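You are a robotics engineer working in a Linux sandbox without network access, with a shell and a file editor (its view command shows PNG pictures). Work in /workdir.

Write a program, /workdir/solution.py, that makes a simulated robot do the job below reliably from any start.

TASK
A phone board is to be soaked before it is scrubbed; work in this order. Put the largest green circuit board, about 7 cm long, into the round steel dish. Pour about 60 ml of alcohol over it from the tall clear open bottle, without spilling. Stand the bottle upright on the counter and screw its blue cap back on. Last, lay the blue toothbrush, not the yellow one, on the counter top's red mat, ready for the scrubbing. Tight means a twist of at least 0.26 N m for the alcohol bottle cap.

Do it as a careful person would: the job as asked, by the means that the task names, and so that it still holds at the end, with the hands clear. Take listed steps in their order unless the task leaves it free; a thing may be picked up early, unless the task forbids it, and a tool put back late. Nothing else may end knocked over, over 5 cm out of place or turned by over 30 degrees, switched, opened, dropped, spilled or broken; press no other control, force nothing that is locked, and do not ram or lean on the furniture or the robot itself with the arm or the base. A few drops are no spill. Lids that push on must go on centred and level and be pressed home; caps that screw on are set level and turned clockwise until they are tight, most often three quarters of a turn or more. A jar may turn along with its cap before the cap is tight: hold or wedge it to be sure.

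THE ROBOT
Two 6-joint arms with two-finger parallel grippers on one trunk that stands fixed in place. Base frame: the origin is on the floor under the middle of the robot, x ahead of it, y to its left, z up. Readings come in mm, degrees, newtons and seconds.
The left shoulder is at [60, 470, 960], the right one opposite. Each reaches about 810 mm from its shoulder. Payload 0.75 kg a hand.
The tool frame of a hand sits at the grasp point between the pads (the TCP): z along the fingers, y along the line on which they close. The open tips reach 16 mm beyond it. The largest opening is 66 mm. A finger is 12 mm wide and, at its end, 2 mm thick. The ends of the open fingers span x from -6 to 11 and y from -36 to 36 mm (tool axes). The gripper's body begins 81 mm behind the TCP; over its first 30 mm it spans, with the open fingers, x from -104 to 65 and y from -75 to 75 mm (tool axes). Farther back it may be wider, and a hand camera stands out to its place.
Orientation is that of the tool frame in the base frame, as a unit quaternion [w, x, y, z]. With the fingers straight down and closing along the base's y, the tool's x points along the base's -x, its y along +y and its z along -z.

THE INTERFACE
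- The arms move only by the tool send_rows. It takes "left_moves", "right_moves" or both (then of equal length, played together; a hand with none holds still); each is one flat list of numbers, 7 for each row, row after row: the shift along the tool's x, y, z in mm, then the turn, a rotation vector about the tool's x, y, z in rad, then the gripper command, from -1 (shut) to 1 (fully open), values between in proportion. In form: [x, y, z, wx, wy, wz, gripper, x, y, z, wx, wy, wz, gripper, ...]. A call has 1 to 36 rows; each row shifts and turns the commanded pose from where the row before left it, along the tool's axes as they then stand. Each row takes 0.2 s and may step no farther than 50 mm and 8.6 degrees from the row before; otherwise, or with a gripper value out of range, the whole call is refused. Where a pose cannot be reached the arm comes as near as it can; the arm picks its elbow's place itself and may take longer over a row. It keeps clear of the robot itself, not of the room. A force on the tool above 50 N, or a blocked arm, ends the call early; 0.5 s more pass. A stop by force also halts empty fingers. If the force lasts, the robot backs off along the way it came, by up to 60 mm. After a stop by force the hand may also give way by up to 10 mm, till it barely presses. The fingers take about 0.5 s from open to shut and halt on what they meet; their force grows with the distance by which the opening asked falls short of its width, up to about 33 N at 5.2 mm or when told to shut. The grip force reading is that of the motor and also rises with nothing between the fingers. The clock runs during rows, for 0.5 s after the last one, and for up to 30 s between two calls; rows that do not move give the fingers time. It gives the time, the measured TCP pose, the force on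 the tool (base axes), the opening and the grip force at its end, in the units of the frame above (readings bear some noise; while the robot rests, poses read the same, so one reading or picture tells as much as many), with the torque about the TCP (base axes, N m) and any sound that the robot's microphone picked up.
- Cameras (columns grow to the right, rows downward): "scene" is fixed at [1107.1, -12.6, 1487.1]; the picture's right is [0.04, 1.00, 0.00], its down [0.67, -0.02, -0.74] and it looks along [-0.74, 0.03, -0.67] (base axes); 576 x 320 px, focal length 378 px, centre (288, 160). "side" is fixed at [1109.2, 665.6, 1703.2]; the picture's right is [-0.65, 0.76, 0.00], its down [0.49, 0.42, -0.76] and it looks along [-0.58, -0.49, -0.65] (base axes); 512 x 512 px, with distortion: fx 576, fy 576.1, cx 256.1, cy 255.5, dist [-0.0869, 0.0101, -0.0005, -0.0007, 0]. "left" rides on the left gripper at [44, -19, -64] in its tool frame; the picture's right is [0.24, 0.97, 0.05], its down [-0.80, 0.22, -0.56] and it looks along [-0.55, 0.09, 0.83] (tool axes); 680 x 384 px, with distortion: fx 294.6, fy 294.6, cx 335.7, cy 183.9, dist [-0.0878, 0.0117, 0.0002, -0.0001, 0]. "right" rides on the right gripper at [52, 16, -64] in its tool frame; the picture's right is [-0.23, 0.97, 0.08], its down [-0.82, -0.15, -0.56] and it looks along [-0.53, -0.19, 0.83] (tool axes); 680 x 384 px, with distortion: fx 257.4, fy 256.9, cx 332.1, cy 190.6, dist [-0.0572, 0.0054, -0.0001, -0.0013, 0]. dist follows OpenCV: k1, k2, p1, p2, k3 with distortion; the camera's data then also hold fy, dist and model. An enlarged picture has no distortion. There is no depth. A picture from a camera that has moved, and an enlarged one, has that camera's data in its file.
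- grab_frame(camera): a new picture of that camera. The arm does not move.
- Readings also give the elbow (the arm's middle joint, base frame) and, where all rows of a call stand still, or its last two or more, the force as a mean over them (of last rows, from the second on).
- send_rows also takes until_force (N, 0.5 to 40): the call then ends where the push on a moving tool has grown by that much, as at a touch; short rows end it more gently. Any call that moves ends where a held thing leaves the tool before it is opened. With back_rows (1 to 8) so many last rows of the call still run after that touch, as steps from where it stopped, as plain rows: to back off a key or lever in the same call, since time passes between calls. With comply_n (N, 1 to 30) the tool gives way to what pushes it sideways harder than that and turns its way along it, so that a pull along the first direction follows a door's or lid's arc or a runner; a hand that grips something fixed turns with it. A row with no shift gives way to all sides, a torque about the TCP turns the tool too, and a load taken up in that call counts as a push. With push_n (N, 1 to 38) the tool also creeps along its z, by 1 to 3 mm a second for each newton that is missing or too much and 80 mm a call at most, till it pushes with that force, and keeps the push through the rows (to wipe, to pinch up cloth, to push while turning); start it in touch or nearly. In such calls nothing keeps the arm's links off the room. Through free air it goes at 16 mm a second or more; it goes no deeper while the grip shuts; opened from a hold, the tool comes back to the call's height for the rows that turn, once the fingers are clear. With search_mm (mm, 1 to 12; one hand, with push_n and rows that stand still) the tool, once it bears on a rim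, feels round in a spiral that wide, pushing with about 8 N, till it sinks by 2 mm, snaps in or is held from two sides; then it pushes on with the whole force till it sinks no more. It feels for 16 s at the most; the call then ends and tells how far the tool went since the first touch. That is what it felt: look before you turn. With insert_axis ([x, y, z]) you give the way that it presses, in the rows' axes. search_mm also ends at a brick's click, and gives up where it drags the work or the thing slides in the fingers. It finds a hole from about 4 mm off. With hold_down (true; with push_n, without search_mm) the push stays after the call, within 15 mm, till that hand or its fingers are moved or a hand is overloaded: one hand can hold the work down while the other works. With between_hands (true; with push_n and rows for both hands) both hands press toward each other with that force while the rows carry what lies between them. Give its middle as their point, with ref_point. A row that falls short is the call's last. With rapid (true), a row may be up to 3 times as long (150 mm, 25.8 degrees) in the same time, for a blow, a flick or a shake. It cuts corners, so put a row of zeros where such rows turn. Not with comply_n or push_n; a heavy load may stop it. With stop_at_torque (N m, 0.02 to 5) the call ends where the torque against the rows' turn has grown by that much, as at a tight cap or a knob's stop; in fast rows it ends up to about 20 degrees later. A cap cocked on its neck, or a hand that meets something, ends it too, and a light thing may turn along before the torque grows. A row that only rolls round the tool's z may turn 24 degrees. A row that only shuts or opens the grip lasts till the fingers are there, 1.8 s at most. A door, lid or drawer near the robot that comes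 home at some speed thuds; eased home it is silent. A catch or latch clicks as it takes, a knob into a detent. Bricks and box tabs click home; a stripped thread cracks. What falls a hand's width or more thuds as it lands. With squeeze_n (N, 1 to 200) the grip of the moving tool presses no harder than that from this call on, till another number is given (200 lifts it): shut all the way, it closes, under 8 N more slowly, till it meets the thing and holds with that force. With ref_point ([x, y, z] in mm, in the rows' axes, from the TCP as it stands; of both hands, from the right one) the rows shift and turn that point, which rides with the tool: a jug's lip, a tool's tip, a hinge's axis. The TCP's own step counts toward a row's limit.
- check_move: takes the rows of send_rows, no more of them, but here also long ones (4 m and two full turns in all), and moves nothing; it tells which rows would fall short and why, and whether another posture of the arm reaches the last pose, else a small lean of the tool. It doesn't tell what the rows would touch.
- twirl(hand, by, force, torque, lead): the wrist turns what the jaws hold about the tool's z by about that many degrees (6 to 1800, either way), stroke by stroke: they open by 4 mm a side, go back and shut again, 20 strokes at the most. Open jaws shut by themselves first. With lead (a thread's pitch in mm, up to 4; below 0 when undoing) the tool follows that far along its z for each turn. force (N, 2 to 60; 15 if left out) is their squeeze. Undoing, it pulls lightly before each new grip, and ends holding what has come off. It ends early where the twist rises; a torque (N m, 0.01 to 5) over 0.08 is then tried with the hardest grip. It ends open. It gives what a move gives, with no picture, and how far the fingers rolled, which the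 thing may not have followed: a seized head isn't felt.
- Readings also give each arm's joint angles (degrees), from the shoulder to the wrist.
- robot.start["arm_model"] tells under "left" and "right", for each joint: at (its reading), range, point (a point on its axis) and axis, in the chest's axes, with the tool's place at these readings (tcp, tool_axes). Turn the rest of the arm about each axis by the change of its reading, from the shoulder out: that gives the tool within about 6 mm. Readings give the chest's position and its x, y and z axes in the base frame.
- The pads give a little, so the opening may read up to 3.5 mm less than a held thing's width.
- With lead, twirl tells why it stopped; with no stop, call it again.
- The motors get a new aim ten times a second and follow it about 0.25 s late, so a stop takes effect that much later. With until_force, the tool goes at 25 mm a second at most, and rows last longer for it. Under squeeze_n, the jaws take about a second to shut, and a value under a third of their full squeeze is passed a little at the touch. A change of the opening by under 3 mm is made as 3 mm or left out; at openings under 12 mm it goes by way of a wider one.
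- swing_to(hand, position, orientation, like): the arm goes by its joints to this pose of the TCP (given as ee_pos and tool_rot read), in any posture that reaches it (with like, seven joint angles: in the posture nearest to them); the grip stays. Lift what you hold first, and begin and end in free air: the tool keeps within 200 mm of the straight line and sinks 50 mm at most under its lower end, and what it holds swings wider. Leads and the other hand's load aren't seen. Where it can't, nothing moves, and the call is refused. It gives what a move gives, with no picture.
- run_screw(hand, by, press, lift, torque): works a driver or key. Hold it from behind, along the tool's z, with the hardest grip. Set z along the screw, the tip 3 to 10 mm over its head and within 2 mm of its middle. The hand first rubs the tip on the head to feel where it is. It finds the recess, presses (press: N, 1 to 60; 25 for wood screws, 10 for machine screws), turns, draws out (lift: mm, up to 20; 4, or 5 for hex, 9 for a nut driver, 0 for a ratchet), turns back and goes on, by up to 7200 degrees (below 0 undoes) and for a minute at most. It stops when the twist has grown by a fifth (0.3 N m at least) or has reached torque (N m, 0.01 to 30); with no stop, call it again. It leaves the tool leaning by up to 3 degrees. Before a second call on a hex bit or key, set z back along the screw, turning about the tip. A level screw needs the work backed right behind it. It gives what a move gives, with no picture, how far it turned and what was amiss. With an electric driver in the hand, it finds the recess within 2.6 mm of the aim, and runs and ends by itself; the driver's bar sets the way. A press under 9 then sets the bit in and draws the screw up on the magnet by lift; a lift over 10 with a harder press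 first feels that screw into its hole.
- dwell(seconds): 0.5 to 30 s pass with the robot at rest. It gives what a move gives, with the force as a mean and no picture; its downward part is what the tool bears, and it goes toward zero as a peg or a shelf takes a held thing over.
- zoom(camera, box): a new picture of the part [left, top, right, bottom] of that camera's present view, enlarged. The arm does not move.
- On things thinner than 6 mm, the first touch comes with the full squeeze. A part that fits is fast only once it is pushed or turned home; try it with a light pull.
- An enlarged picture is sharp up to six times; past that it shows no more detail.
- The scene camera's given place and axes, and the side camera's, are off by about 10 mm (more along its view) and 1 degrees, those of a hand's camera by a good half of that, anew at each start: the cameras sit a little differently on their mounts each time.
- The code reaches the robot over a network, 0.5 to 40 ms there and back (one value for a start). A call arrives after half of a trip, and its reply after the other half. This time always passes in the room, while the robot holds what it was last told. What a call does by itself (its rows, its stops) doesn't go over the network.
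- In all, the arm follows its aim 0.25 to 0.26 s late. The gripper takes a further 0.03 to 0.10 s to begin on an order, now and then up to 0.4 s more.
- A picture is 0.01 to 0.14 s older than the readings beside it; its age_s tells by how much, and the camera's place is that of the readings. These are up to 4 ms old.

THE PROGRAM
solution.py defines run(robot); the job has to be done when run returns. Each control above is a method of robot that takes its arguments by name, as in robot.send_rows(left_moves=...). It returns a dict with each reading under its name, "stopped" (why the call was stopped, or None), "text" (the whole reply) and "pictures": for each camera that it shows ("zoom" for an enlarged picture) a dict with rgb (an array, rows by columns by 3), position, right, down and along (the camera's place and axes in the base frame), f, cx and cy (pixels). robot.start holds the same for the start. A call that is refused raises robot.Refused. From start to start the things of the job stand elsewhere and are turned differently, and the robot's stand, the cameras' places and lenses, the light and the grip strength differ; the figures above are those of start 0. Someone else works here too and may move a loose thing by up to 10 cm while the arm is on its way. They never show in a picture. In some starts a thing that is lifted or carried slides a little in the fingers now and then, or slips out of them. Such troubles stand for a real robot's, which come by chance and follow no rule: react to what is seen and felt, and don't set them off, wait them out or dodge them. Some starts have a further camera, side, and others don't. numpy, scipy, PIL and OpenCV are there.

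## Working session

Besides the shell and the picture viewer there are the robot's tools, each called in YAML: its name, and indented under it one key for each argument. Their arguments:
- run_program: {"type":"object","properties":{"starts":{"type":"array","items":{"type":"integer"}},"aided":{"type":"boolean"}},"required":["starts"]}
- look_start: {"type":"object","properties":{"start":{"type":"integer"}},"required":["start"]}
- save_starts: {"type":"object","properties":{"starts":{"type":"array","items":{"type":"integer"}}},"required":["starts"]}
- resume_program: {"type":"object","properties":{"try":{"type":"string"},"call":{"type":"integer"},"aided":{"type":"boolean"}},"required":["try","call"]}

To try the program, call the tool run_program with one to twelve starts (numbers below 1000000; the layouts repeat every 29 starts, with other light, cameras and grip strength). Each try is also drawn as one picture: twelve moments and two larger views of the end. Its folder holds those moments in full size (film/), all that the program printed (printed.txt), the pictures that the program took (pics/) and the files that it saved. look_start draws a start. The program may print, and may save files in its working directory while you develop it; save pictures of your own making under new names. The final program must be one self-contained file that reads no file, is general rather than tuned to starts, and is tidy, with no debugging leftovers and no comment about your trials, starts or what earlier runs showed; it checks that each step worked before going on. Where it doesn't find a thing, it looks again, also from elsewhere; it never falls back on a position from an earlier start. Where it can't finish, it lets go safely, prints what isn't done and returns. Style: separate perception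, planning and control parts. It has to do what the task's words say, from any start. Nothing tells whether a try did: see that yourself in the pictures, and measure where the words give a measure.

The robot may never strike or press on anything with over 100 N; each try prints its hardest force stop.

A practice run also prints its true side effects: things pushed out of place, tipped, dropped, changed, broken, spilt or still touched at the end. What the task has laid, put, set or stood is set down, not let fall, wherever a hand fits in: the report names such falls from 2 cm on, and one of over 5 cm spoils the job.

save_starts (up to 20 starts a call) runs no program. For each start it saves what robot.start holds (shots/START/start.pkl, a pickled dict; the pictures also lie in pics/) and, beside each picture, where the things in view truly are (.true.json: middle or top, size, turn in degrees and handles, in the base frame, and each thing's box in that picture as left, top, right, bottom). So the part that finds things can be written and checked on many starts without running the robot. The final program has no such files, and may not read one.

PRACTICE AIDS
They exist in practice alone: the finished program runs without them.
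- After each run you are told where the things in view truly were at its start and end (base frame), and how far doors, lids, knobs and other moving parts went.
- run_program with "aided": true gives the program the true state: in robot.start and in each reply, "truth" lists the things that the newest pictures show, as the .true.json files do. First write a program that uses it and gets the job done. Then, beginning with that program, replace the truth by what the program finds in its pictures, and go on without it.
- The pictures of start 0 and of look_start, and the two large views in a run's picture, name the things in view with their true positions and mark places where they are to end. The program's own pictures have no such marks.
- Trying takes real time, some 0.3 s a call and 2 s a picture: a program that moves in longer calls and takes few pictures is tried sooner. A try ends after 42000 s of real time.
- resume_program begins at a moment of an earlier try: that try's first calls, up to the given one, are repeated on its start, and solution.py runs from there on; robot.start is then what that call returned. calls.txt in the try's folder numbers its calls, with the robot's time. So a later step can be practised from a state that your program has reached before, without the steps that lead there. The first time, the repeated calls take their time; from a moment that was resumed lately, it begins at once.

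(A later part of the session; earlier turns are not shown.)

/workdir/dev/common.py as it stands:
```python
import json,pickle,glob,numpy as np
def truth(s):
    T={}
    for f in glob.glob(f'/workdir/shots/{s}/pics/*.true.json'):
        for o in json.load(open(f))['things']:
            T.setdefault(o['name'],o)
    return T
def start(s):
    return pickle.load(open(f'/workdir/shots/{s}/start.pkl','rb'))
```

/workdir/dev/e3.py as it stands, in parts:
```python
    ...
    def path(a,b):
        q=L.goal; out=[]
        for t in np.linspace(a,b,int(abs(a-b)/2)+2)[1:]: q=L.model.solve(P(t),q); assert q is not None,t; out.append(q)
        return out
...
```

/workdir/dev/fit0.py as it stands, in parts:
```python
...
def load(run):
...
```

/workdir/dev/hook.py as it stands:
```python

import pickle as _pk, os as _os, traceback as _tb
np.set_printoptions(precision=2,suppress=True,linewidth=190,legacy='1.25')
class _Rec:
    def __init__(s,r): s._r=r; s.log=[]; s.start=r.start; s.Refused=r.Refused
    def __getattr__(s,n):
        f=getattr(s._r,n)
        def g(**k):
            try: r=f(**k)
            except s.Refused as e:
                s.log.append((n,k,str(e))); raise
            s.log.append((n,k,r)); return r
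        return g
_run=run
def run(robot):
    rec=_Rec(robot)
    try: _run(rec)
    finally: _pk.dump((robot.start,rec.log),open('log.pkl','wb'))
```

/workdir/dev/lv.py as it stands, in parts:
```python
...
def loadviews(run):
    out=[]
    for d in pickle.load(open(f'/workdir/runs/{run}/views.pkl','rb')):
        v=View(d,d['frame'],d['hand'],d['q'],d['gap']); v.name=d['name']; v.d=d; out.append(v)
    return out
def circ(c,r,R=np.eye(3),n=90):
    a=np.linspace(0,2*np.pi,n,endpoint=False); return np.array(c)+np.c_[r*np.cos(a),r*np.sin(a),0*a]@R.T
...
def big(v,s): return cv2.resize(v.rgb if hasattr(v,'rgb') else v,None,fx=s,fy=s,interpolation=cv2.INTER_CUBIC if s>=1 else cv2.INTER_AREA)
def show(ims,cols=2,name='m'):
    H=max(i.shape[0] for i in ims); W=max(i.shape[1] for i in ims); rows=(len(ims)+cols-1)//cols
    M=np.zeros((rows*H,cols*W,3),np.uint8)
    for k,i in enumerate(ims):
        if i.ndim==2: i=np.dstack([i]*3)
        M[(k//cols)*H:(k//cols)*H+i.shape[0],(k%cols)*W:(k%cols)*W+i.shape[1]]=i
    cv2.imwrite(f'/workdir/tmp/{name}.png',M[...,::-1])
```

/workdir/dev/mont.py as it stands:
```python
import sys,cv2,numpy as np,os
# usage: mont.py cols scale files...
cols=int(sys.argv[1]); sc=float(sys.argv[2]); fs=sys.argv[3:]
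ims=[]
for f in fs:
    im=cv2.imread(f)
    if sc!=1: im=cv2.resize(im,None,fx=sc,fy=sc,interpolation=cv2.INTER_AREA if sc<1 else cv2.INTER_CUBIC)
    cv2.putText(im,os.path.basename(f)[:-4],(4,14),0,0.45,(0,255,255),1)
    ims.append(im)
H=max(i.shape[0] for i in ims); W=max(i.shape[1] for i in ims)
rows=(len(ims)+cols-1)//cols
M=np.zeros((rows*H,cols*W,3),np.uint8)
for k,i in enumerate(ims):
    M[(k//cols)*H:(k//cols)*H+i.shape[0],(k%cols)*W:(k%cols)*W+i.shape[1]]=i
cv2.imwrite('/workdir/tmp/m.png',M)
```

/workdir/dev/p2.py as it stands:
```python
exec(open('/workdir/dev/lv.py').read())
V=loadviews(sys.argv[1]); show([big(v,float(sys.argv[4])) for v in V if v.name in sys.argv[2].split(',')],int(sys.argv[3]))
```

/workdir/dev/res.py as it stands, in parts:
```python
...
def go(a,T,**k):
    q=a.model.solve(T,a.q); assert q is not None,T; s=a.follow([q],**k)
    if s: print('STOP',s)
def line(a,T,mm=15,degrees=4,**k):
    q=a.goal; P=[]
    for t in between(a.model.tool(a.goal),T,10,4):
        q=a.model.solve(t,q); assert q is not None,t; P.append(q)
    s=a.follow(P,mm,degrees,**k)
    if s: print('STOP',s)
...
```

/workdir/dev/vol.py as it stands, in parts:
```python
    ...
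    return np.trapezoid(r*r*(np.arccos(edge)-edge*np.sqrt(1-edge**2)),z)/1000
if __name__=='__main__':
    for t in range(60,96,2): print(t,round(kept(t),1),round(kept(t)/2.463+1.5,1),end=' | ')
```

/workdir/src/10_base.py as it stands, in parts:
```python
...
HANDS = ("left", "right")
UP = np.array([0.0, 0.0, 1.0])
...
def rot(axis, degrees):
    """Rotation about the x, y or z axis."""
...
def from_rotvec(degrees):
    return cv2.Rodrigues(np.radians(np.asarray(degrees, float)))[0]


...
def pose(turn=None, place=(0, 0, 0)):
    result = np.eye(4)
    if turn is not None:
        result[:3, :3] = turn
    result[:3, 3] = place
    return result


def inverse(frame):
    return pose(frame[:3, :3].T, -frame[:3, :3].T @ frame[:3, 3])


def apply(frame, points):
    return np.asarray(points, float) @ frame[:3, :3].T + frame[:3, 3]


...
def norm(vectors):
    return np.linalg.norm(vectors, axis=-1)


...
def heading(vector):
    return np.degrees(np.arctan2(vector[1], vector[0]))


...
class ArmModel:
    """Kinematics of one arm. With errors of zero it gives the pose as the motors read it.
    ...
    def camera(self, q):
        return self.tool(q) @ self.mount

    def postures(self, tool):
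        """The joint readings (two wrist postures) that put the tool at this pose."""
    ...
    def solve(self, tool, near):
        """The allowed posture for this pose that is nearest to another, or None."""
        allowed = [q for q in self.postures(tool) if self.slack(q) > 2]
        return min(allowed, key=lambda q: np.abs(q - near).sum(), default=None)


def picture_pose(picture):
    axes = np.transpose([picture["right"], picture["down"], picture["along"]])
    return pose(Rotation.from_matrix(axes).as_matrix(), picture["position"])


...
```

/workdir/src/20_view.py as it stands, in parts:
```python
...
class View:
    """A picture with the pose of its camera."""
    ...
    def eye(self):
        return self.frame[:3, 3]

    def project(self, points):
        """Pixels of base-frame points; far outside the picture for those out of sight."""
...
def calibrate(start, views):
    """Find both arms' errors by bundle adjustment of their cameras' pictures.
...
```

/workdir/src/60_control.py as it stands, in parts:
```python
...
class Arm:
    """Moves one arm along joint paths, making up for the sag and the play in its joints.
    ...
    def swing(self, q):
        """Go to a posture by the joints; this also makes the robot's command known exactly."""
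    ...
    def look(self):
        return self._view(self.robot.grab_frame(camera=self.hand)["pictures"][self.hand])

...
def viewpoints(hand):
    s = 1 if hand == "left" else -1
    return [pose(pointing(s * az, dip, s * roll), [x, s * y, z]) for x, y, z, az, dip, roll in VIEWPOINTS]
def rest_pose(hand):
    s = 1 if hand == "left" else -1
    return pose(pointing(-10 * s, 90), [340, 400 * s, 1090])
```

View /workdir/tmp/m.png

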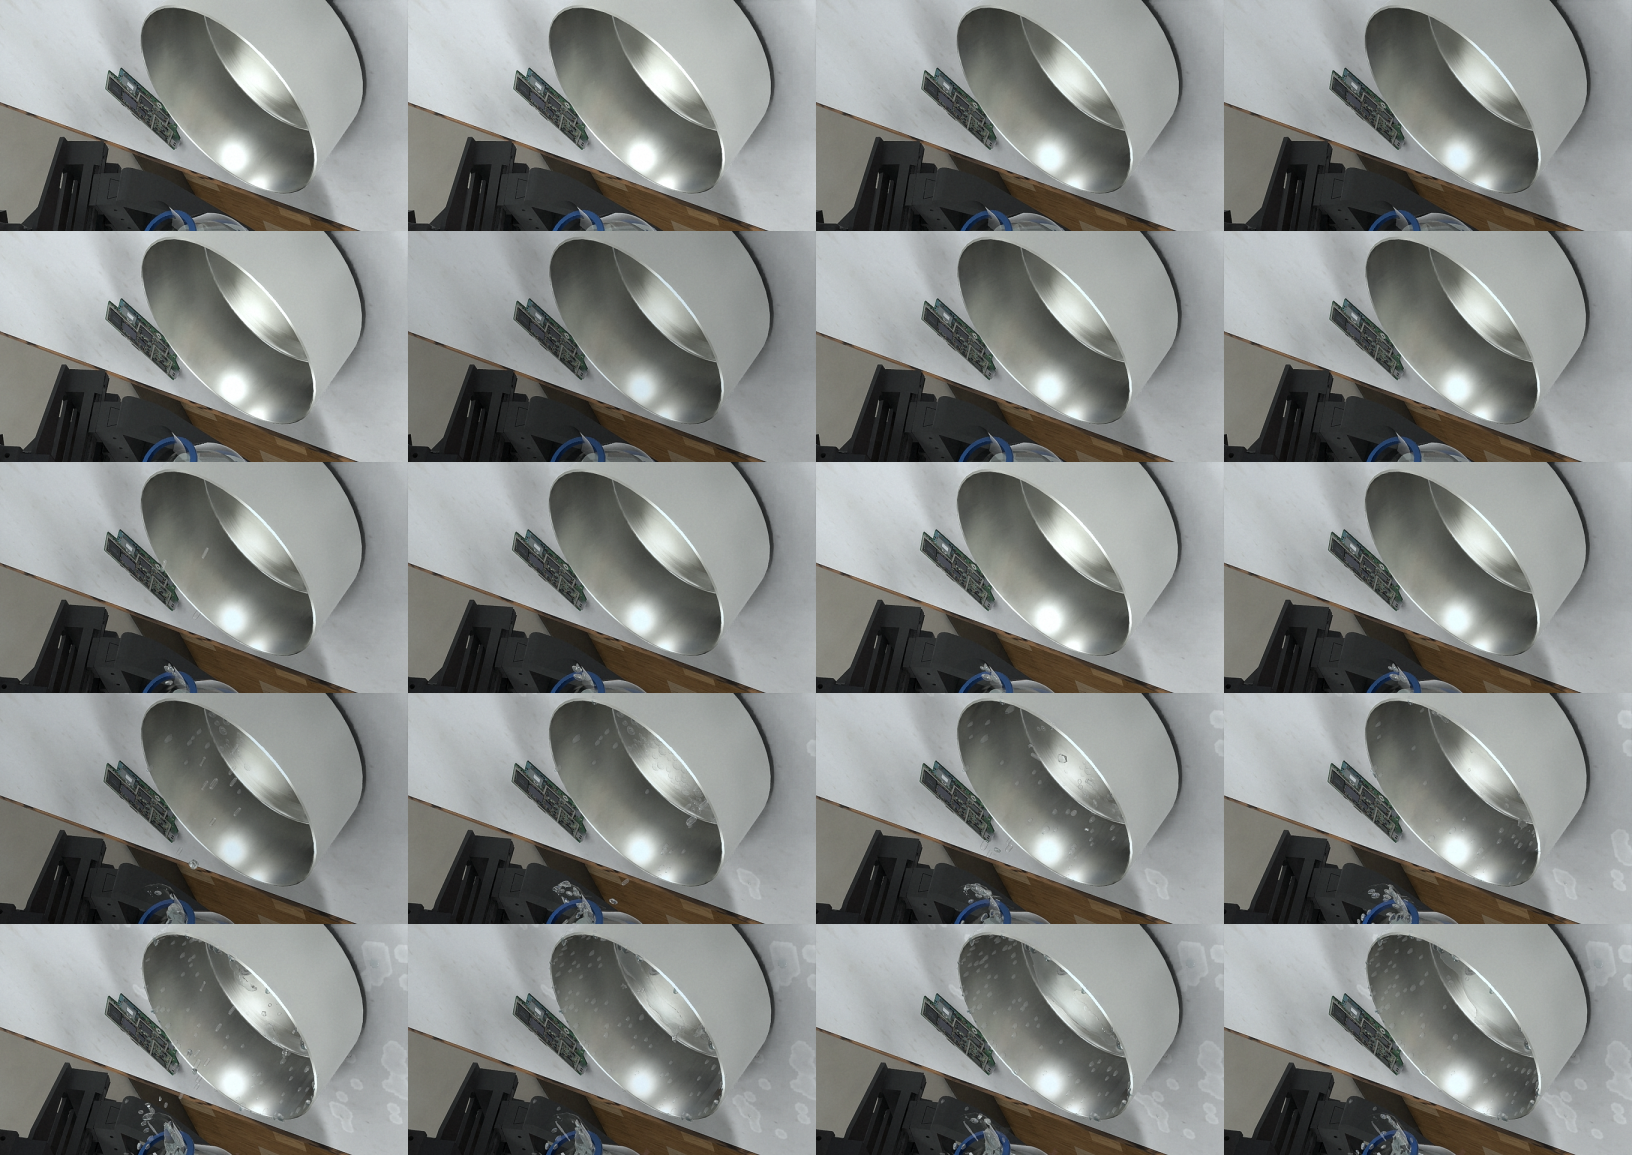

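```bash
cd /workdir && ls -la --time-style=full-iso dev/e3.py runs/007_start22 | cut -c24-; ls -la --time-style=full-iso runs/007_start22/pics/*.png | awk '{print $7,$9}' | sed 's/\.[0-9]* runs.007_start22.pics./ /' | tr '\n' ' '; sed -n '88,170p' runs/007_start22/calls.txt | cut -c1-40 | tr '\n' ';' | cut -c1-1500; python dev/p2.py 007_start22 level 2 1
```

```text
t 1674 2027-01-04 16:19:29.127688542 +0000 dev/e3.py



t     4096 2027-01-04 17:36:26.883598544 +0000 .
t     4096 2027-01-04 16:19:36.919404103 +0000 ..
t     5219 1970-01-01 00:00:00.000000000 +0000 calls.txt
t     4096 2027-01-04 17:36:26.867598543 +0000 film
t  1566540 1970-01-01 00:00:00.000000000 +0000 film.png
t 27772134 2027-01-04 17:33:30.043591085 +0000 log.pkl
t     4096 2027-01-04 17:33:30.019265823 +0000 pics
t     5385 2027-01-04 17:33:30.023591084 +0000 printed.txt
t    27874 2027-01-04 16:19:36.925433239 +0000 solution.py
t 20437114 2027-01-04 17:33:28.867591035 +0000 views.pkl
00:00:00 115_scene.png 00:00:00 126_zoom.png 00:00:00 127_scene.png 00:00:00 142_zoom.png 00:00:00 144_zoom.png 00:00:00 146_zoom.png 00:00:00 149_zoom.png 00:00:00 151_scene.png 00:00:00 162_zoom.png 00:00:00 163_scene.png 00:00:00 171_zoom.png 00:00:00 173_zoom.png 00:00:00 176_zoom.png 00:00:00 178_zoom.png 00:00:00 181_scene.png 00:00:00 188_zoom.png 00:00:00 189_scene.png 00:00:00 204_zoom.png 00:00:00 207_zoom.png 00:00:00 209_zoom.png 00:00:00 211_zoom.png 00:00:00 214_scene.png 00:00:00 220_zoom.png 00:00:00 221_scene.png 00:00:00 235_zoom.png 00:00:00 237_zoom.png 00:00:00 239_zoom.png 00:00:00 242_zoom.png 00:00:00 244_scene.png 00:00:00 255_zoom.png 00:00:00 256_scene.png 00:00:00 271_zoom.png 00:00:00 273_zoom.png 00:00:00 275_zoom.png 00:00:00 277_zoom.png 00:00:00 280_scene.png 00:00:00 293_zoom.png 00:00:00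 294_scene.png 88 162.0 s send_rows;89 163.1 s send_rows;90 163.1 s grab_frame;91 163.1 s grab_frame;92 164.2 s dwell;93 164.9 s swing_to;94 165.6 s swing_to;95 171.2 s send_rows;96 172.3 s send_rows;97 173.4 s send_rows;98 174.5 s send_rows;99 178.7 s send_rows;100 179.8 s send_rows;101 179.8 s zoom;102 179.8 s grab_frame;103 185.1 s send_rows;104 186.2 s send_rows;105 194.0 s send_rows;106 195.1 s send_rows;107 196.2 s send_rows;108 197.3 s send_rows;109 198.5 s send_rows;110 199.6 s send_rows;111 200.7 s send_rows;112 201.8 s send_rows;113 202.9 s send_rows;114 208.8 s send_rows;115 208.9 s zoom;116 211.4 s dwell;117 211.4 s zoom;118 215.9 s dwell;119 215.9 s zoom;120 222.4 s dwell;121 222.4 s zoom;122 230.9 s dwell;123 230.9 s grab_frame;124 238.7 s send_rows;125 240.0 s send_rows;126 241.1 s send_rows;127 242.2 s send_rows;128 243.4 s send_rows;129 244.5 s send_rows;130 245.6 s send_rows;131 250.1 s send_rows;132 251.2 s send_rows;133 251.2 s zoom;134 251.3 s grab_frame;135 255.8 s send_rows;136 256.9 s send_rows;137 264.7 s send_rows;138 265.8 s send_rows;139 266.9 s send_rows;140 273.8 s send_rows;141 273.9 s zoom;142 276.4 s dwell;143 276.4 s zoom;144 280.9 s dwell;145 280.9 s zoom;146 287.4 s dwell;147 287.4 s zoom;148 295.9 s dwell;149 295.9 s grab_frame;150 303.7 s send_rows;151 305.2 s send_rows;152 306.3 s send_rows;153 310.8 s send_rows;154 312.0 s send_rows;155 312.0 s zoom;156 312.0 s grab_frame;157 316.5 s send_rows;158 317.6 s send_rows;159 325.4 s send_rows;160 326.5 s se
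```

View /workdir/tmp/m.png

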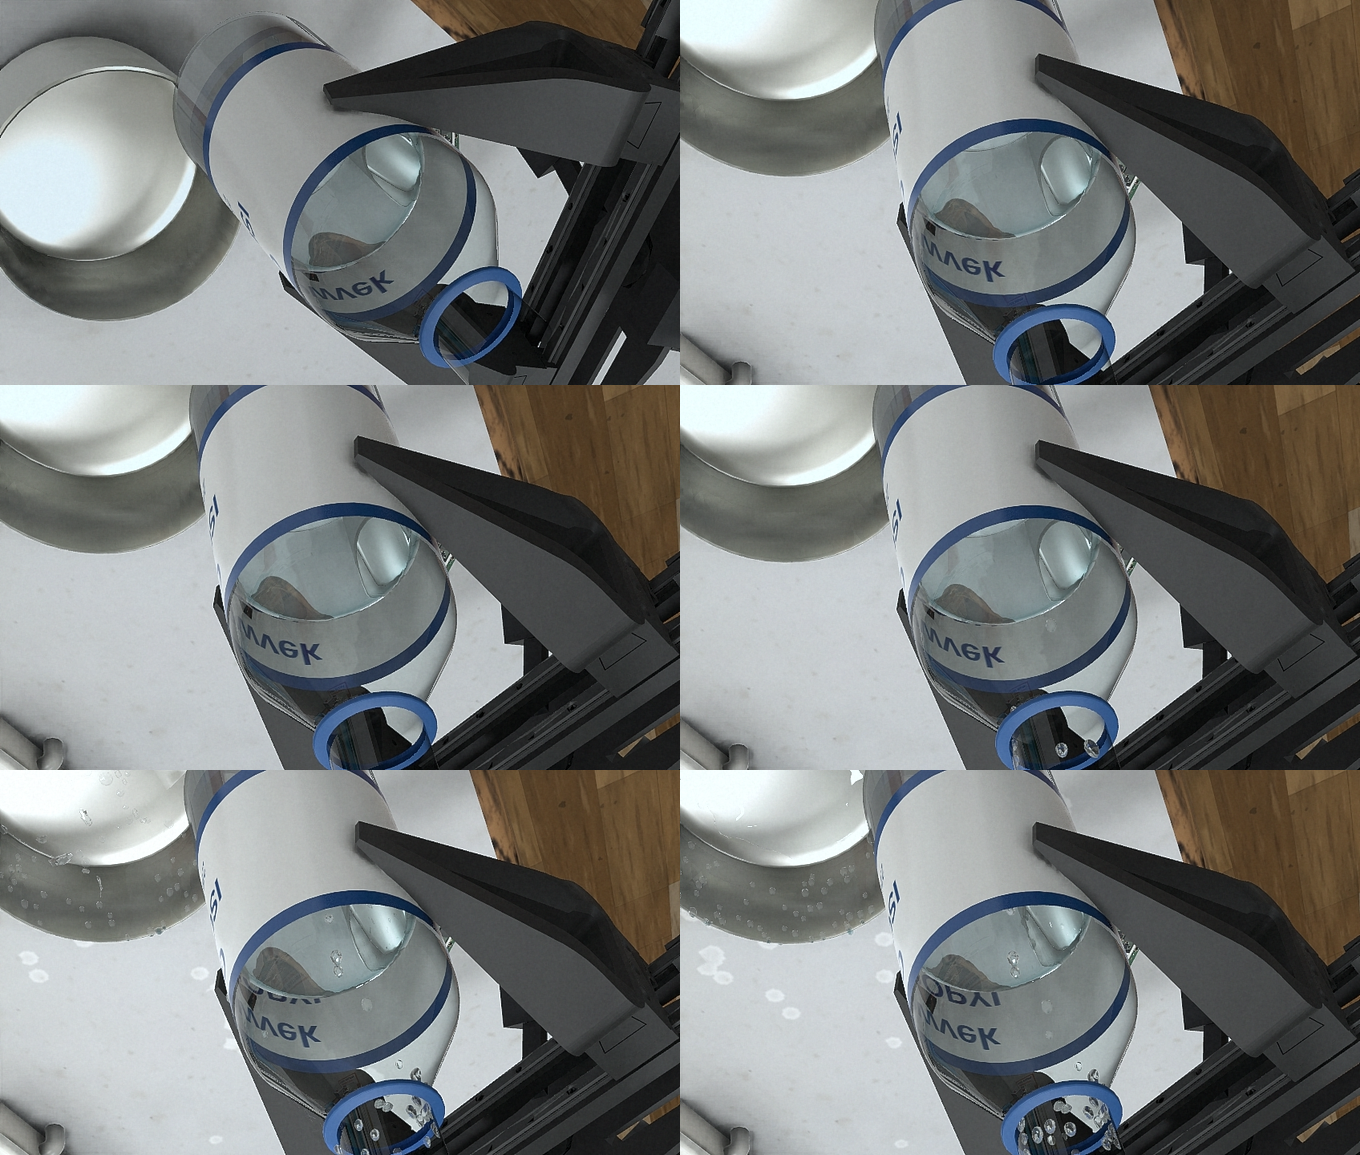

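```bash
cd /workdir && for r in runs/00*; do echo $r $(stat -c %y $r/solution.py | cut -c12-19) $(stat -c %y $r/printed.txt | cut -c12-19) $(stat -c %y $r/film | cut -c12-19) $(tail -1 $r/calls.txt) pics $(ls $r/pics/*.png | wc -l); done; stat -c '%z %n' runs/007_start22/pics/*.png | cut -c12-19,60- | tr '\n' ' '; grep -E "zoom|grab" runs/007_start22/calls.txt | awk '$1>91{printf "%s ",$2}'; echo; stat -c '%z %n' runs/006_start22/pics/*.png | cut -c12-19,60- | tr '\n' ' ';  grep -E "zoom|grab" runs/006_start22/calls.txt | awk '$1>52{printf "%s ",$2}'
```

```text
runs/003_start0 15:38:57 15:39:10 15:39:15 21 9.6 s dwell pics 13
runs/004_start0 15:43:04 15:43:04 15:45:46 132 146.2 s send_rows pics 68
runs/004_start3 15:43:14 15:43:15 15:45:57 132 148.2 s send_rows pics 68
runs/005_start22 16:02:58 16:06:08 16:06:15 177 251.9 s swing_to pics 34
runs/006_start22 16:10:16 16:12:33 16:12:58 91 163.1 s grab_frame pics 11
runs/007_start22 16:19:36 17:33:30 17:36:26 254 540.5 s grab_frame pics 38
16:20:3415_scene.png 16:21:0026_zoom.png 16:21:0027_scene.png 16:22:0242_zoom.png 16:22:0644_zoom.png 16:22:1346_zoom.png 16:22:2349_zoom.png 16:22:3551_scene.png 16:23:3762_zoom.png 16:23:3863_scene.png 16:25:1971_zoom.png 16:25:2473_zoom.png 16:25:3076_zoom.png 16:25:3978_zoom.png 16:25:5281_scene.png 16:26:5688_zoom.png 16:26:5789_scene.png 16:30:1004_zoom.png 16:31:2907_zoom.png 16:32:0409_zoom.png 16:32:1111_zoom.png 16:32:2214_scene.png 16:33:3620_zoom.png 16:33:3721_scene.png 16:37:0235_zoom.png 16:38:3237_zoom.png 16:41:4939_zoom.png 16:46:4442_zoom.png 16:52:2044_scene.png 16:59:0755_zoom.png 16:59:0956_scene.png 17:12:2471_zoom.png 17:14:4573_zoom.png 17:18:1675_zoom.png 17:21:4177_zoom.png 17:24:4380_scene.png 17:33:2893_zoom.png 17:33:3094_scene.png 179.8 179.8 208.9 211.4 215.9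 222.4 230.9 251.2 251.3 273.9 276.4 280.9 287.4 295.9 312.0 312.0 343.8 346.3 350.8 357.4 365.9 382.5 382.6 414.2 416.8 421.3 427.8 436.4 458.6 458.6 493.5 496.0 500.6 507.1 515.6 540.5 540.5 
16:11:3875_zoom.png 16:11:4378_zoom.png 16:11:4882_zoom.png 16:11:5285_zoom.png 16:11:5286_zoom.png 16:11:5387_zoom.png 16:12:1499_left.png 16:12:1802_left.png 16:12:2104_scene.png 16:12:3311_left.png 16:12:3312_scene.png 114.5 118.2 123.3 126.9 127.0 127.0 148.6 153.4 155.0 163.1 163.1 
```

```bash
cd /workdir && cat > dev/p3.py <<'E'
exec(open('/workdir/dev/lv.py').read())
from scipy.optimize import minimize
def samp(im,px): return ndimage.map_coordinates(im,[px[...,1],px[...,0]],order=1,mode='constant')
def fitb(v,B):
    f=v.rgb.astype(np.float32)+8; blue=np.clip((np.log(f[...,2]/f[...,0])-0.15)/0.4,0,1)
    near=circ([0,0,30.2],29); near=near[(apply(inverse(B),v.eye)-near)[:,:2].__mul__(near[:,:2]).sum(1)>0]
    P=np.vstack([circ([0,0,86.2],29),near,circ([0,0,132.5],13.6)]); x=np.zeros(5)
    F=lambda x:B@pose(None,[0,0,86])@pose(from_rotvec([x[3],x[4],0]),x[:3])@pose(None,[0,0,-86])
    for s in (12,6,3.5):
        g=cv2.GaussianBlur(blue,(0,0),s)
        x=minimize(lambda x:-samp(g,v.project(apply(F(x),P))).mean(),x,method='Nelder-Mead',options=dict(initial_simplex=x+np.vstack([np.zeros(5),np.eye(5)]),xatol=.01)).x
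    return F(x),x
def unwrap(v,B,S=5,r=28):
    a0=heading(-apply(inverse(B),v.eye)); a,h=np.meshgrid(np.radians(a0+np.arange(-65,65,.5)),np.arange(92,30,-1/S))
    px=v.project(apply(B,np.stack([r*np.cos(a),r*np.sin(a),h],-1))).astype(np.float32)
    im=cv2.remap(v.rgb,px[...,0],px[...,1],cv2.INTER_CUBIC)
    for k in range(35,92,5): cv2.line(im,(125,(92-k)*S),(131,(92-k)*S),(255,0,0)); cv2.putText(im,str(k),(132,(92-k)*S+4),0,.35,(255,255,0))
    return im
if __name__=='__main__':
    ims=[]
    for v in loadviews(sys.argv[1]):
        if v.name!='level': continue
        B,x=fitb(v,v.d['B']); print(v.d.get('n'),x,B[:3,2]*57.3); ims.append(unwrap(v,B,7))
    show(ims,6)
E
python dev/p3.py 007_start22
```

```text
0 [ 0.97  3.09 -2.31 -0.61 -0.68] [-0.67  0.66 57.29]
74 [ 1.67  7.35 -6.55  0.72 -0.42] [-0.25 -0.85 57.29]
77 [ 1.92  8.6  -8.22  0.86 -0.49] [-0.3  -0.98 57.29]
80 [ 2.47  6.86 -7.7  -1.73 -0.95] [-1.44  1.25 57.27]
83 [ 1.5   6.92 -6.61 -3.28 -1.21] [-1.89  2.85 57.2 ]
86 [ 2.64  8.72 -9.47 -4.11 -0.64] [-1.93  3.94 57.13]
```

View /workdir/tmp/m.png

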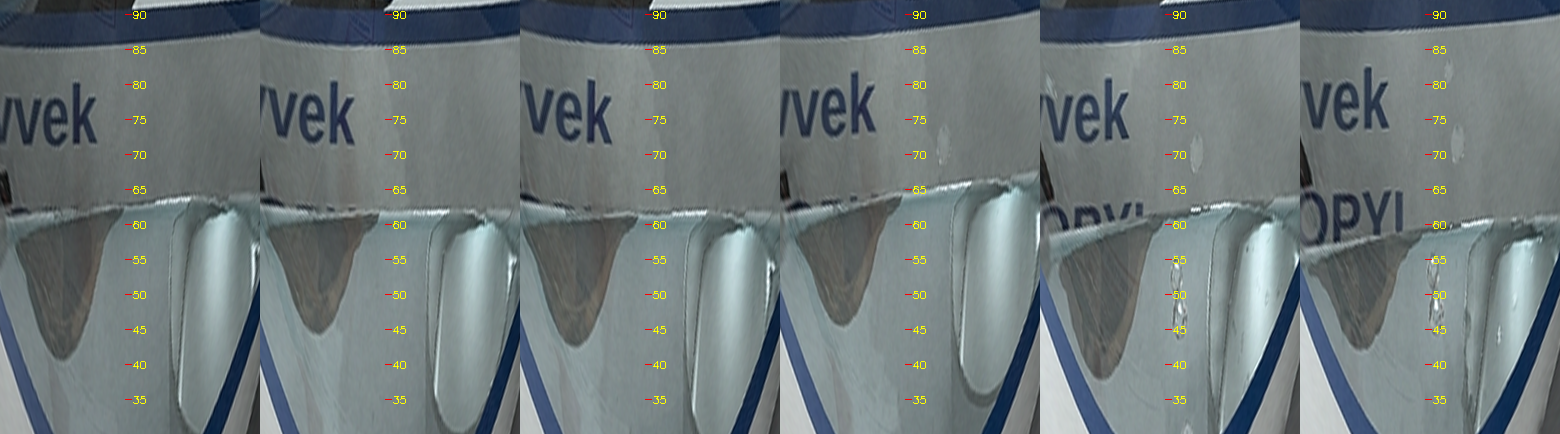

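```bash
cd /workdir && ls runs/007_start22/film; python - <<'E'
import cv2,glob
for f in sorted(glob.glob('/workdir/runs/007_start22/film/*'))[-3:]: print(f,cv2.imread(f).shape)
E
python dev/mont.py 2 1 runs/007_start22/pics/{235,239,271,275}_zoom.png runs/007_start22/pics/{280,294}_scene.png
```

```text
00_103s.png
01_123s.png
02_158s.png
03_180s.png
04_222s.png
05_251s.png
06_296s.png
07_329s.png
08_366s.png
09_428s.png
10_516s.png
11_541s.png
/workdir/runs/007_start22/film/09_428s.png (400, 640, 3)
/workdir/runs/007_start22/film/10_516s.png (400, 640, 3)
/workdir/runs/007_start22/film/11_541s.png (400, 640, 3)
```

View /workdir/tmp/m.png

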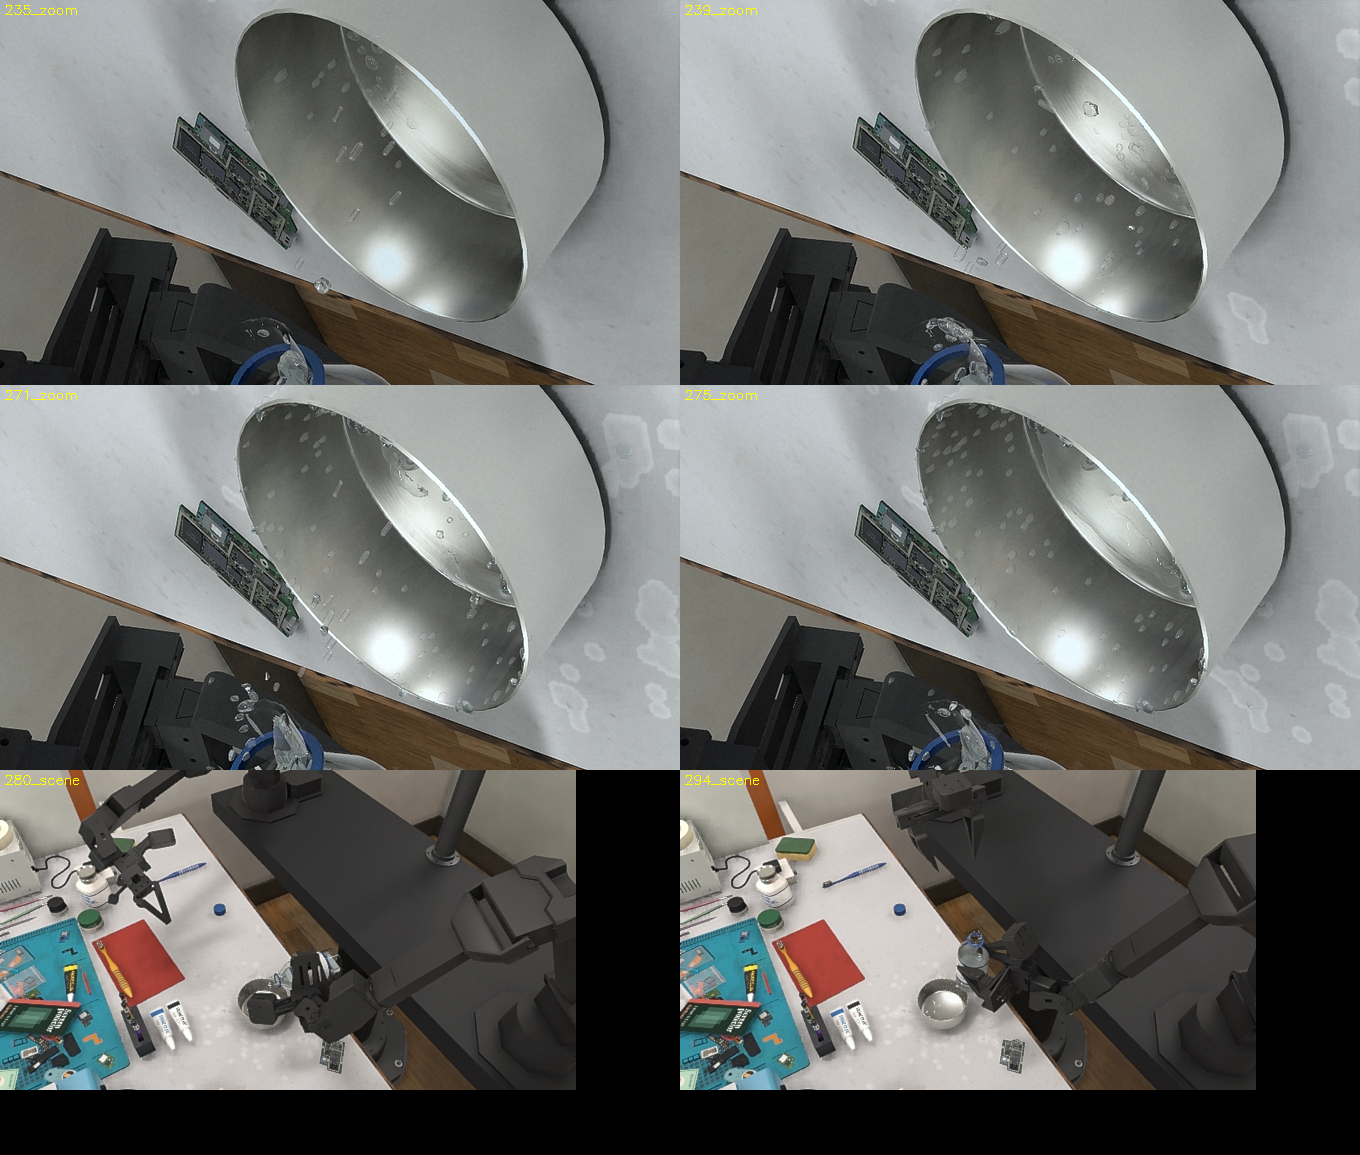

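```bash
cd /workdir && cat >> dev/lv.py <<'E'
def logviews(run,errs=None):
    st,log=pickle.load(open(f'/workdir/runs/{run}/log.pkl','rb')); e=np.load(f'/workdir/runs/{errs or run}/err.npy'); out=[]
    for n,k,r in log:
        if n in('grab_frame','zoom') and k['camera'] in HANDS:
            h=k['camera']; p=r['pictures'][h if n=='grab_frame' else 'zoom']; N=ArmModel(st,h); M=ArmModel(st,h,e[HANDS.index(h)])
            q=min(N.postures(picture_pose(p)@inverse(N.mount)),key=lambda x:abs(x-last[h]).sum()); out.append(View(p,M.camera(q),h,q,gaps[h]))
        elif not isinstance(r,str):
            for h in HANDS:
                if h+'_joint angles' in r: last[h]=np.array(r[h+'_joint angles'])[ArmModel.MOVING]; gaps[h]=r[h+'_finger_gap']
    return st,out
last={}; gaps={}
E
cat > dev/p4.py <<'E'
exec(open('/workdir/dev/lv.py').read())
st,V=logviews('005_start22'); T={o['name']:o for o in st['truth']}; print(ArmModel(st,'left').limits.T,ArmModel(st,'right').limits.T)
ims=[]
for name,(a,b),S,dz in (('donor board',(45,32),6,4),('old toothbrush',(100,22),2.7,3)):
    o=T[name]; c=np.array(o['centre'])+dz*UP; R=rot('z',o['yaw']); print(o)
    u,w=np.meshgrid(np.arange(-a,a,1/S),np.arange(b,-b,-1/S)); P=c+u[...,None]*R[:,0]+w[...,None]*R[:,1]
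    good=sorted([v for v in V if np.all((v.project(c)>[40,20])&(v.project(c)<[640,170]))],key=lambda v:-(v.eye-c)[2]/norm(v.eye-c)**2.5)[:3]
    for v in good:
        px=v.project(P).astype(np.float32); im=cv2.remap(v.rgb,px[...,0],px[...,1],cv2.INTER_CUBIC); ims.append(im)
        for x in range(-100,101,10):
            for y in range(-30,31,10): cv2.circle(im,(int((x+a)*S),int((b-y)*S)),1,(255,0,0),-1)
for v in V[-2:]: ims.append(big(v,.8))
ims.append(big(V[-3],.8))
show(ims,3)
E
python dev/p4.py; cat dev/fing2.py | head -40
```

```text
[[-175. -104.    2. -175. -105. -175.]
 [ 175.   70.  178.  175.  126.  175.]] [[-175. -104.    2. -175. -105. -175.]
 [ 175.   70.  178.  175.  126.  175.]]
{'name': 'donor board', 'centre': [360.0, 270.0, 778.0], 'size': [68.0, 43.0, 4.0], 'yaw': 45.0, 'tilt': 0, 'foot_top_z': [776.0, 780.0]}
{'name': 'old toothbrush', 'centre': [405.0, -370.0, 783.0], 'size': [184.0, 16.0, 14.0], 'yaw': -180.0, 'tilt': 0, 'foot_top_z': [776.0, 791.0]}
import sys; sys.path.insert(0,'/workdir/dev')
from ba1 import *
from scipy.ndimage import map_coordinates
import io,contextlib
def corners(g):
    m=(g<0.5*np.percentile(g,70)).astype(np.uint8); cs=sorted(cv2.findContours(m,cv2.RETR_EXTERNAL,cv2.CHAIN_APPROX_NONE)[0],key=cv2.contourArea)[-2:]
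    out=[]
    for c in sorted(cs,key=lambda c:c[:,0,0].mean()):
        P=cv2.approxPolyDP(c,2.5,True)[:,0].astype(float); n=len(P)
        L=np.linalg.norm(np.roll(P,-1,0)-P,axis=1); i=min((j for j in range(n) if 12<L[j]<60),key=lambda j:np.linalg.norm(P[j]-[340,120]))
        lines=[];far=[]
        for a,b,lo,hi in ((P[i],P[i-1],8,90),(P[i],P[(i+1)%n],4,L[i]-4),(P[(i+1)%n],P[(i+2)%n],8,90)):
            t=(b-a)/np.linalg.norm(b-a); nn=np.array([-t[1],t[0]]); s=np.arange(lo,hi); o=np.arange(-5,5.01,.25)
            S=a+s[:,None,None]*t+o[None,:,None]*nn; v=map_coordinates(g,[S[...,1],S[...,0]],order=1); w=np.gradient(v,axis=1)**2
            E=a+s[:,None]*t+((w*o).sum(1)/w.sum(1))[:,None]*nn; vx,vy,x0,y0=cv2.fitLine(E.astype(np.float32),cv2.DIST_HUBER,0,.01,.01).ravel()
            lines.append(np.cross([x0,y0,1],[x0+vx,y0+vy,1.])); far.append(E[-3:].mean(0))
        C=[np.cross(lines[0],lines[1]),np.cross(lines[1],lines[2])]; C=[c[:2]/c[2] for c in C]; F=[far[0],far[2]]
        if C[0][1]>C[1][1]: C=C[::-1];F=F[::-1]
        out.append(C+F)
    return np.array(out)
z=1e-3
for rn in ('runs/004_start0','runs/004_start3'):
    st,log=pickle.load(open(rn+'/log.pkl','rb'))
    with contextlib.redirect_stdout(io.StringIO()): th=run(rn,[1,1,1,3,3,3]+[z,.2,.2,.5,.5,z]+[6]*3+[.5]*3+[3]*3+[.5]*3+[z,z,z])
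    for t,h in zip(th,('left','right')):
        g=np.percentile(np.array([e['pic']['rgb'].mean(2) for e in log if e['h']==h]),75,axis=0)
        p=st['pictures'][h]; M=inv(Kin(st,h).T0)@camT(p)@pose(rotm(np.radians(t[15:18])),t[12:15])
        for s,c in zip((-1,1),corners(g)):
            d=np.c_[undist(p,c),np.ones(4)]@M[:3,:3].T; P=M[:3,3]+d*((s*33-M[1,3])/d[:,1])[:,None]
            print(rn[-6:],h,s,P[:,[0,2]].ravel())
```

View /workdir/tmp/m.png

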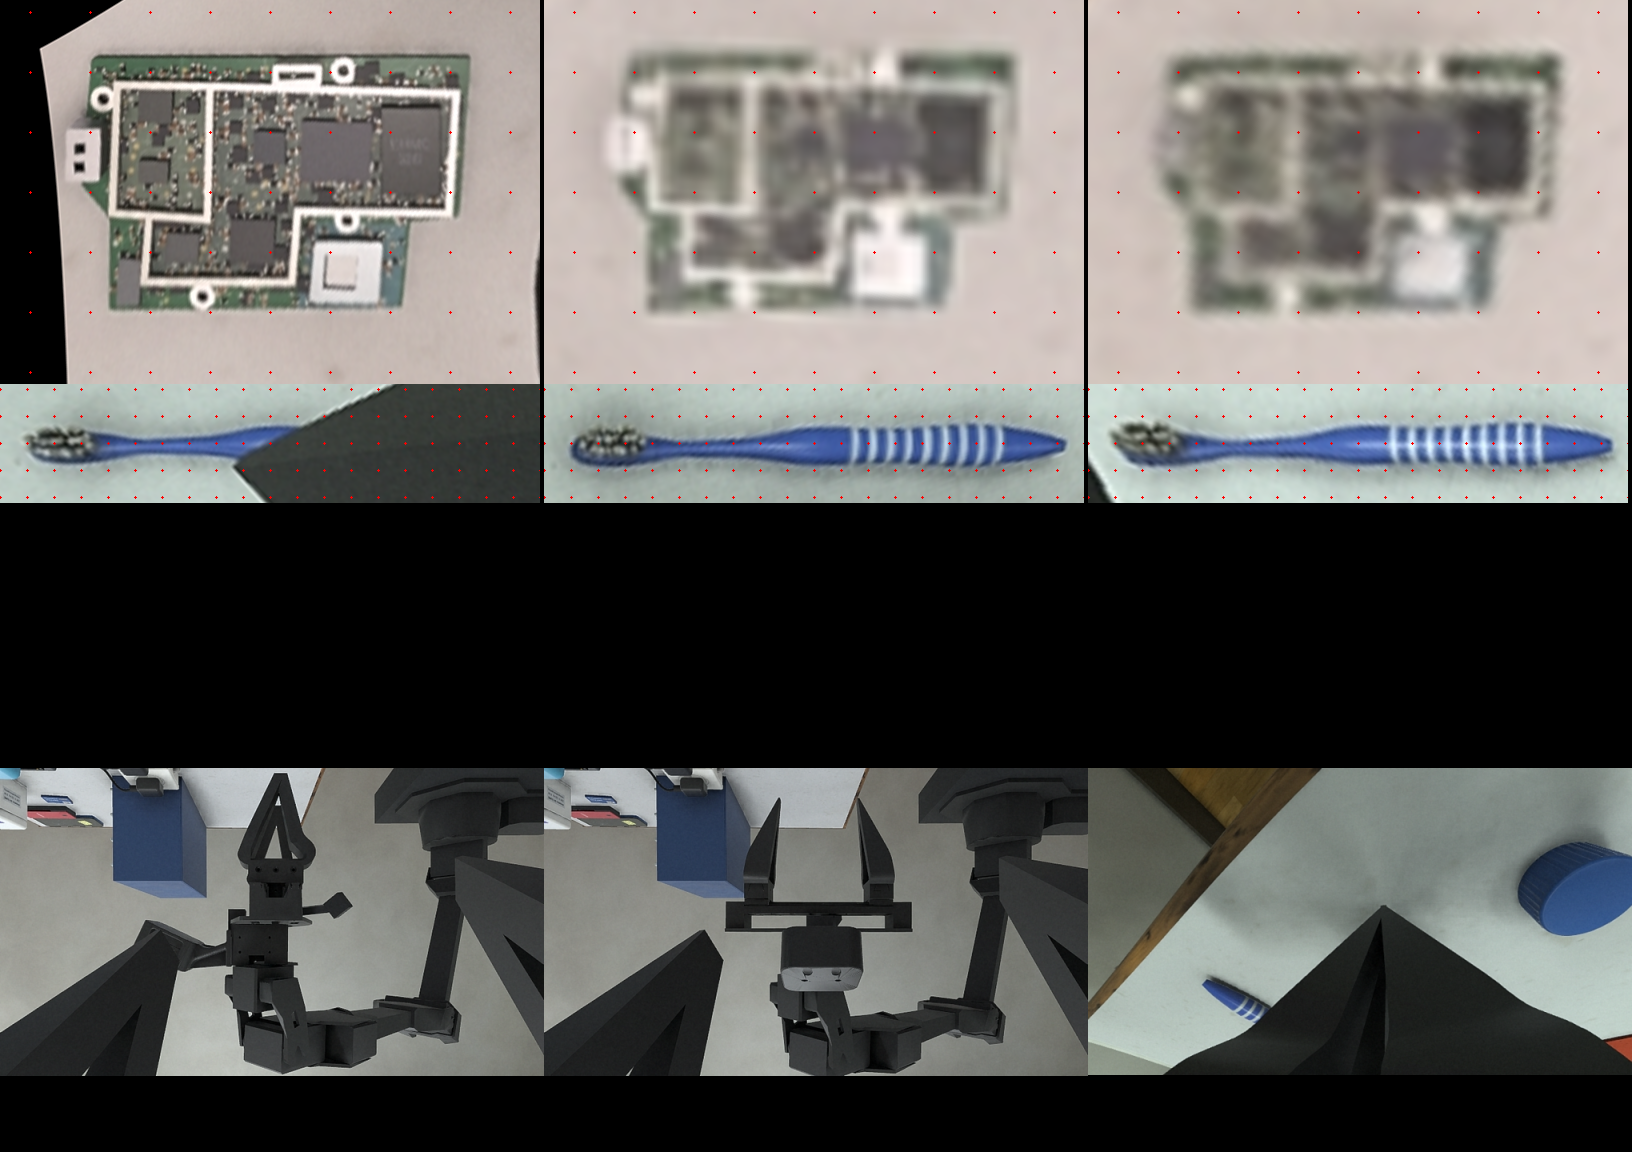

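```bash
cd /workdir && cat > dev/p5.py <<'E'
import sys; sys.path.insert(0,'/workdir/dev')
from common import *
SL,SR=np.array([60,470]),np.array([60,-470]); n=np.linalg.norm
JOB=['donor board','steel wash dish','alcohol bottle','alcohol bottle cap','old toothbrush','red heat mat']
for s in range(29):
    T=truth(s); P={k:np.array((o.get('centre') or o['top'])[:2]) for k,o in T.items() if 'centre' in o or 'top' in o}; z=T['repair counter']['top'][2]
    tall={k:P[k] for k,o in T.items() if k not in JOB and 'foot_top_z' in o and o['foot_top_z'][1]>z+80}
    near=lambda k:min((int(n(P[k]-p)),j[:6]) for j,p in tall.items())
    b,d,o,c,t,m=[P[k] for k in JOB]
    print(s,'bL',int(n(b-SL)),'dL/R',int(n(d-SL)),int(n(d-SR)),'oR',int(n(o-SR)),'cR',int(n(c-SR)),'tR',int(n(t-SR)),'mR',int(n(m-SR)),'b-d',int(n(b-d)),'d-o',int(n(d-o)),'o-c',int(n(o-c)),near(JOB[1]),near(JOB[4]),near(JOB[5]))
E
python dev/p5.py
```

```text
Traceback (most recent call last):
  File "/workdir/dev/p5.py", line 10, in <module>
    print(s,'bL',int(n(b-SL)),'dL/R',int(n(d-SL)),int(n(d-SR)),'oR',int(n(o-SR)),'cR',int(n(c-SR)),'tR',int(n(t-SR)),'mR',int(n(m-SR)),'b-d',int(n(b-d)),'d-o',int(n(d-o)),'o-c',int(n(o-c)),near(JOB[1]),near(JOB[4]),near(JOB[5]))
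                                                                                                                                                                                             ~~~~^^^^^^^^
  File "/workdir/dev/p5.py", line 8, in <lambda>
    near=lambda k:min((int(n(P[k]-p)),j[:6]) for j,p in tall.items())
                  ~~~^^^^^^^^^^^^^^^^^^^^^^^^^^^^^^^^^^^^^^^^^^^^^^^^
ValueError: min() iterable argument is empty
```

```bash
cd /workdir && sed -i 's/for j,p in tall.items())/for j,p in [*tall.items(),("-",9999)])/' dev/p5.py && python dev/p5.py | tr -d "'(),"
```

```text
0 bL 407 dL/R 654 648 oR 512 cR 492 tR 394 mR 707 b-d 343 d-o 139 o-c 81 13787 - 14064 - 13750 -
1 bL 445 dL/R 470 686 oR 521 cR 393 tR 376 mR 597 b-d 113 d-o 188 o-c 137 251 hex sc 480 cross  159 cross 
2 bL 309 dL/R 534 693 oR 525 cR 464 tR 409 mR 678 b-d 270 d-o 191 o-c 71 199 hex sc 539 cross  160 cross 
3 bL 297 dL/R 448 657 oR 587 cR 471 tR 459 mR 682 b-d 158 d-o 225 o-c 129 277 star s 371 cross  160 cross 
4 bL 486 dL/R 608 617 oR 482 cR 438 tR 432 mR 639 b-d 174 d-o 135 o-c 78 216 cross  127 alcoho 155 cross 
5 bL 451 dL/R 616 615 oR 525 cR 416 tR 504 mR 632 b-d 248 d-o 111 o-c 148 13821 - 14058 - 13852 -
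6 bL 324 dL/R 507 598 oR 528 cR 448 tR 498 mR 655 b-d 250 d-o 122 o-c 108 294 cross  309 cross  160 cross 
7 bL 318 dL/R 464 767 oR 577 cR 431 tR 383 mR 628 b-d 155 d-o 208 o-c 160 184 hex sc 468 cross  163 cross 
8 bL 368 dL/R 484 689 oR 628 cR 489 tR 515 mR 698 b-d 228 d-o 172 o-c 154 13766 - 13942 - 13756 -
9 bL 406 dL/R 518 700 oR 610 cR 405 tR 362 mR 629 b-d 117 d-o 194 o-c 205 230 hex sc 445 star s 181 star s
10 bL 357 dL/R 460 638 oR 578 cR 447 tR 443 mR 669 b-d 182 d-o 257 o-c 142 300 hex sc 381 cross  157 cross 
11 bL 314 dL/R 508 597 oR 535 cR 415 tR 456 mR 643 b-d 241 d-o 213 o-c 127 303 hex sc 349 cross  161 cross 
12 bL 405 dL/R 568 573 oR 580 cR 462 tR 515 mR 674 b-d 169 d-o 166 o-c 118 446 alcoho 125 alcoho 235 alcoho
13 bL 271 dL/R 547 599 oR 542 cR 473 tR 481 mR 672 b-d 310 d-o 155 o-c 72 253 cross  441 cross  158 cross 
14 bL 498 dL/R 505 732 oR 590 cR 414 tR 429 mR 627 b-d 112 d-o 216 o-c 176 221 cross  171 alcoho 160 cross 
15 bL 468 dL/R 594 558 oR 529 cR 467 tR 415 mR 647 b-d 282 d-o 166 o-c 69 309 cross  502 cross  193 cross 
16 bL 282 dL/R 485 728 oR 552 cR 494 tR 439 mR 679 b-d 223 d-o 178 o-c 92 194 star s 413 cross  170 cross 
17 bL 429 dL/R 514 721 oR 516 cR 404 tR 437 mR 621 b-d 110 d-o 320 o-c 118 245 hex sc 386 cross  161 cross 
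18 bL 428 dL/R 546 652 oR 547 cR 466 tR 545 mR 680 b-d 118 d-o 196 o-c 83 251 hex sc 338 cross  152 cross 
19 bL 400 dL/R 595 635 oR 568 cR 416 tR 322 mR 630 b-d 211 d-o 111 o-c 152 174 cross  466 cross  158 cross 
20 bL 232 dL/R 428 767 oR 564 cR 487 tR 431 mR 699 b-d 237 d-o 215 o-c 95 218 hex sc 453 cross  155 cross 
21 bL 445 dL/R 560 669 oR 467 cR 408 tR 413 mR 623 b-d 130 d-o 203 o-c 105 171 cross  223 alcoho 157 cross 
22 bL 360 dL/R 504 686 oR 510 cR 418 tR 359 mR 611 b-d 165 d-o 212 o-c 97 237 hex sc 444 cross  165 cross 
23 bL 358 dL/R 493 672 oR 489 cR 393 tR 306 mR 604 b-d 150 d-o 307 o-c 125 257 hex sc 462 cross  157 cross 
24 bL 284 dL/R 499 737 oR 493 cR 407 tR 462 mR 618 b-d 224 d-o 261 o-c 110 221 star s 161 alcoho 157 cross 
25 bL 419 dL/R 566 672 oR 505 cR 427 tR 443 mR 632 b-d 149 d-o 257 o-c 85 192 hex sc 467 cross  179 cross 
26 bL 316 dL/R 504 607 oR 547 cR 446 tR 376 mR 653 b-d 221 d-o 188 o-c 102 303 cross  260 alcoho 165 cross 
27 bL 467 dL/R 588 516 oR 522 cR 410 tR 350 mR 626 b-d 182 d-o 203 o-c 117 13925 - 14128 - 13841 -
28 bL 391 dL/R 578 539 oR 456 cR 360 tR 305 mR 567 b-d 264 d-o 140 o-c 101 268 star s 460 cross  157 cross 
```

```bash
cd /workdir && cat > dev/e4.py <<'E'
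def run(robot):
    arms={h:Arm(robot,h) for h in HANDS}; L,R=arms['left'],arms['right']; L.other=R; R.other=L
    for a in (L,R): a.swing(a.model.solve(rest_pose(a.hand),a.q))
    V=[]
    for h in HANDS:
        for T in viewpoints(h):
            go(arms[h],T,mm=44,degrees=7.8); V.append(arms[h].look())
        go(arms[h],rest_pose(h),mm=44,degrees=7.8)
    M,X,med,e,sd=calibrate(robot.start,V); print(round(med,2),len(X)); np.save('err.npy',e); np.save('X.npy',X); np.save('lead.npy',[L.lead,R.lead])
E
cat src/10_base.py src/20_view.py src/60_control.py dev/res.py dev/e4.py dev/hook.py > solution.py
```

```text
(no output)
```

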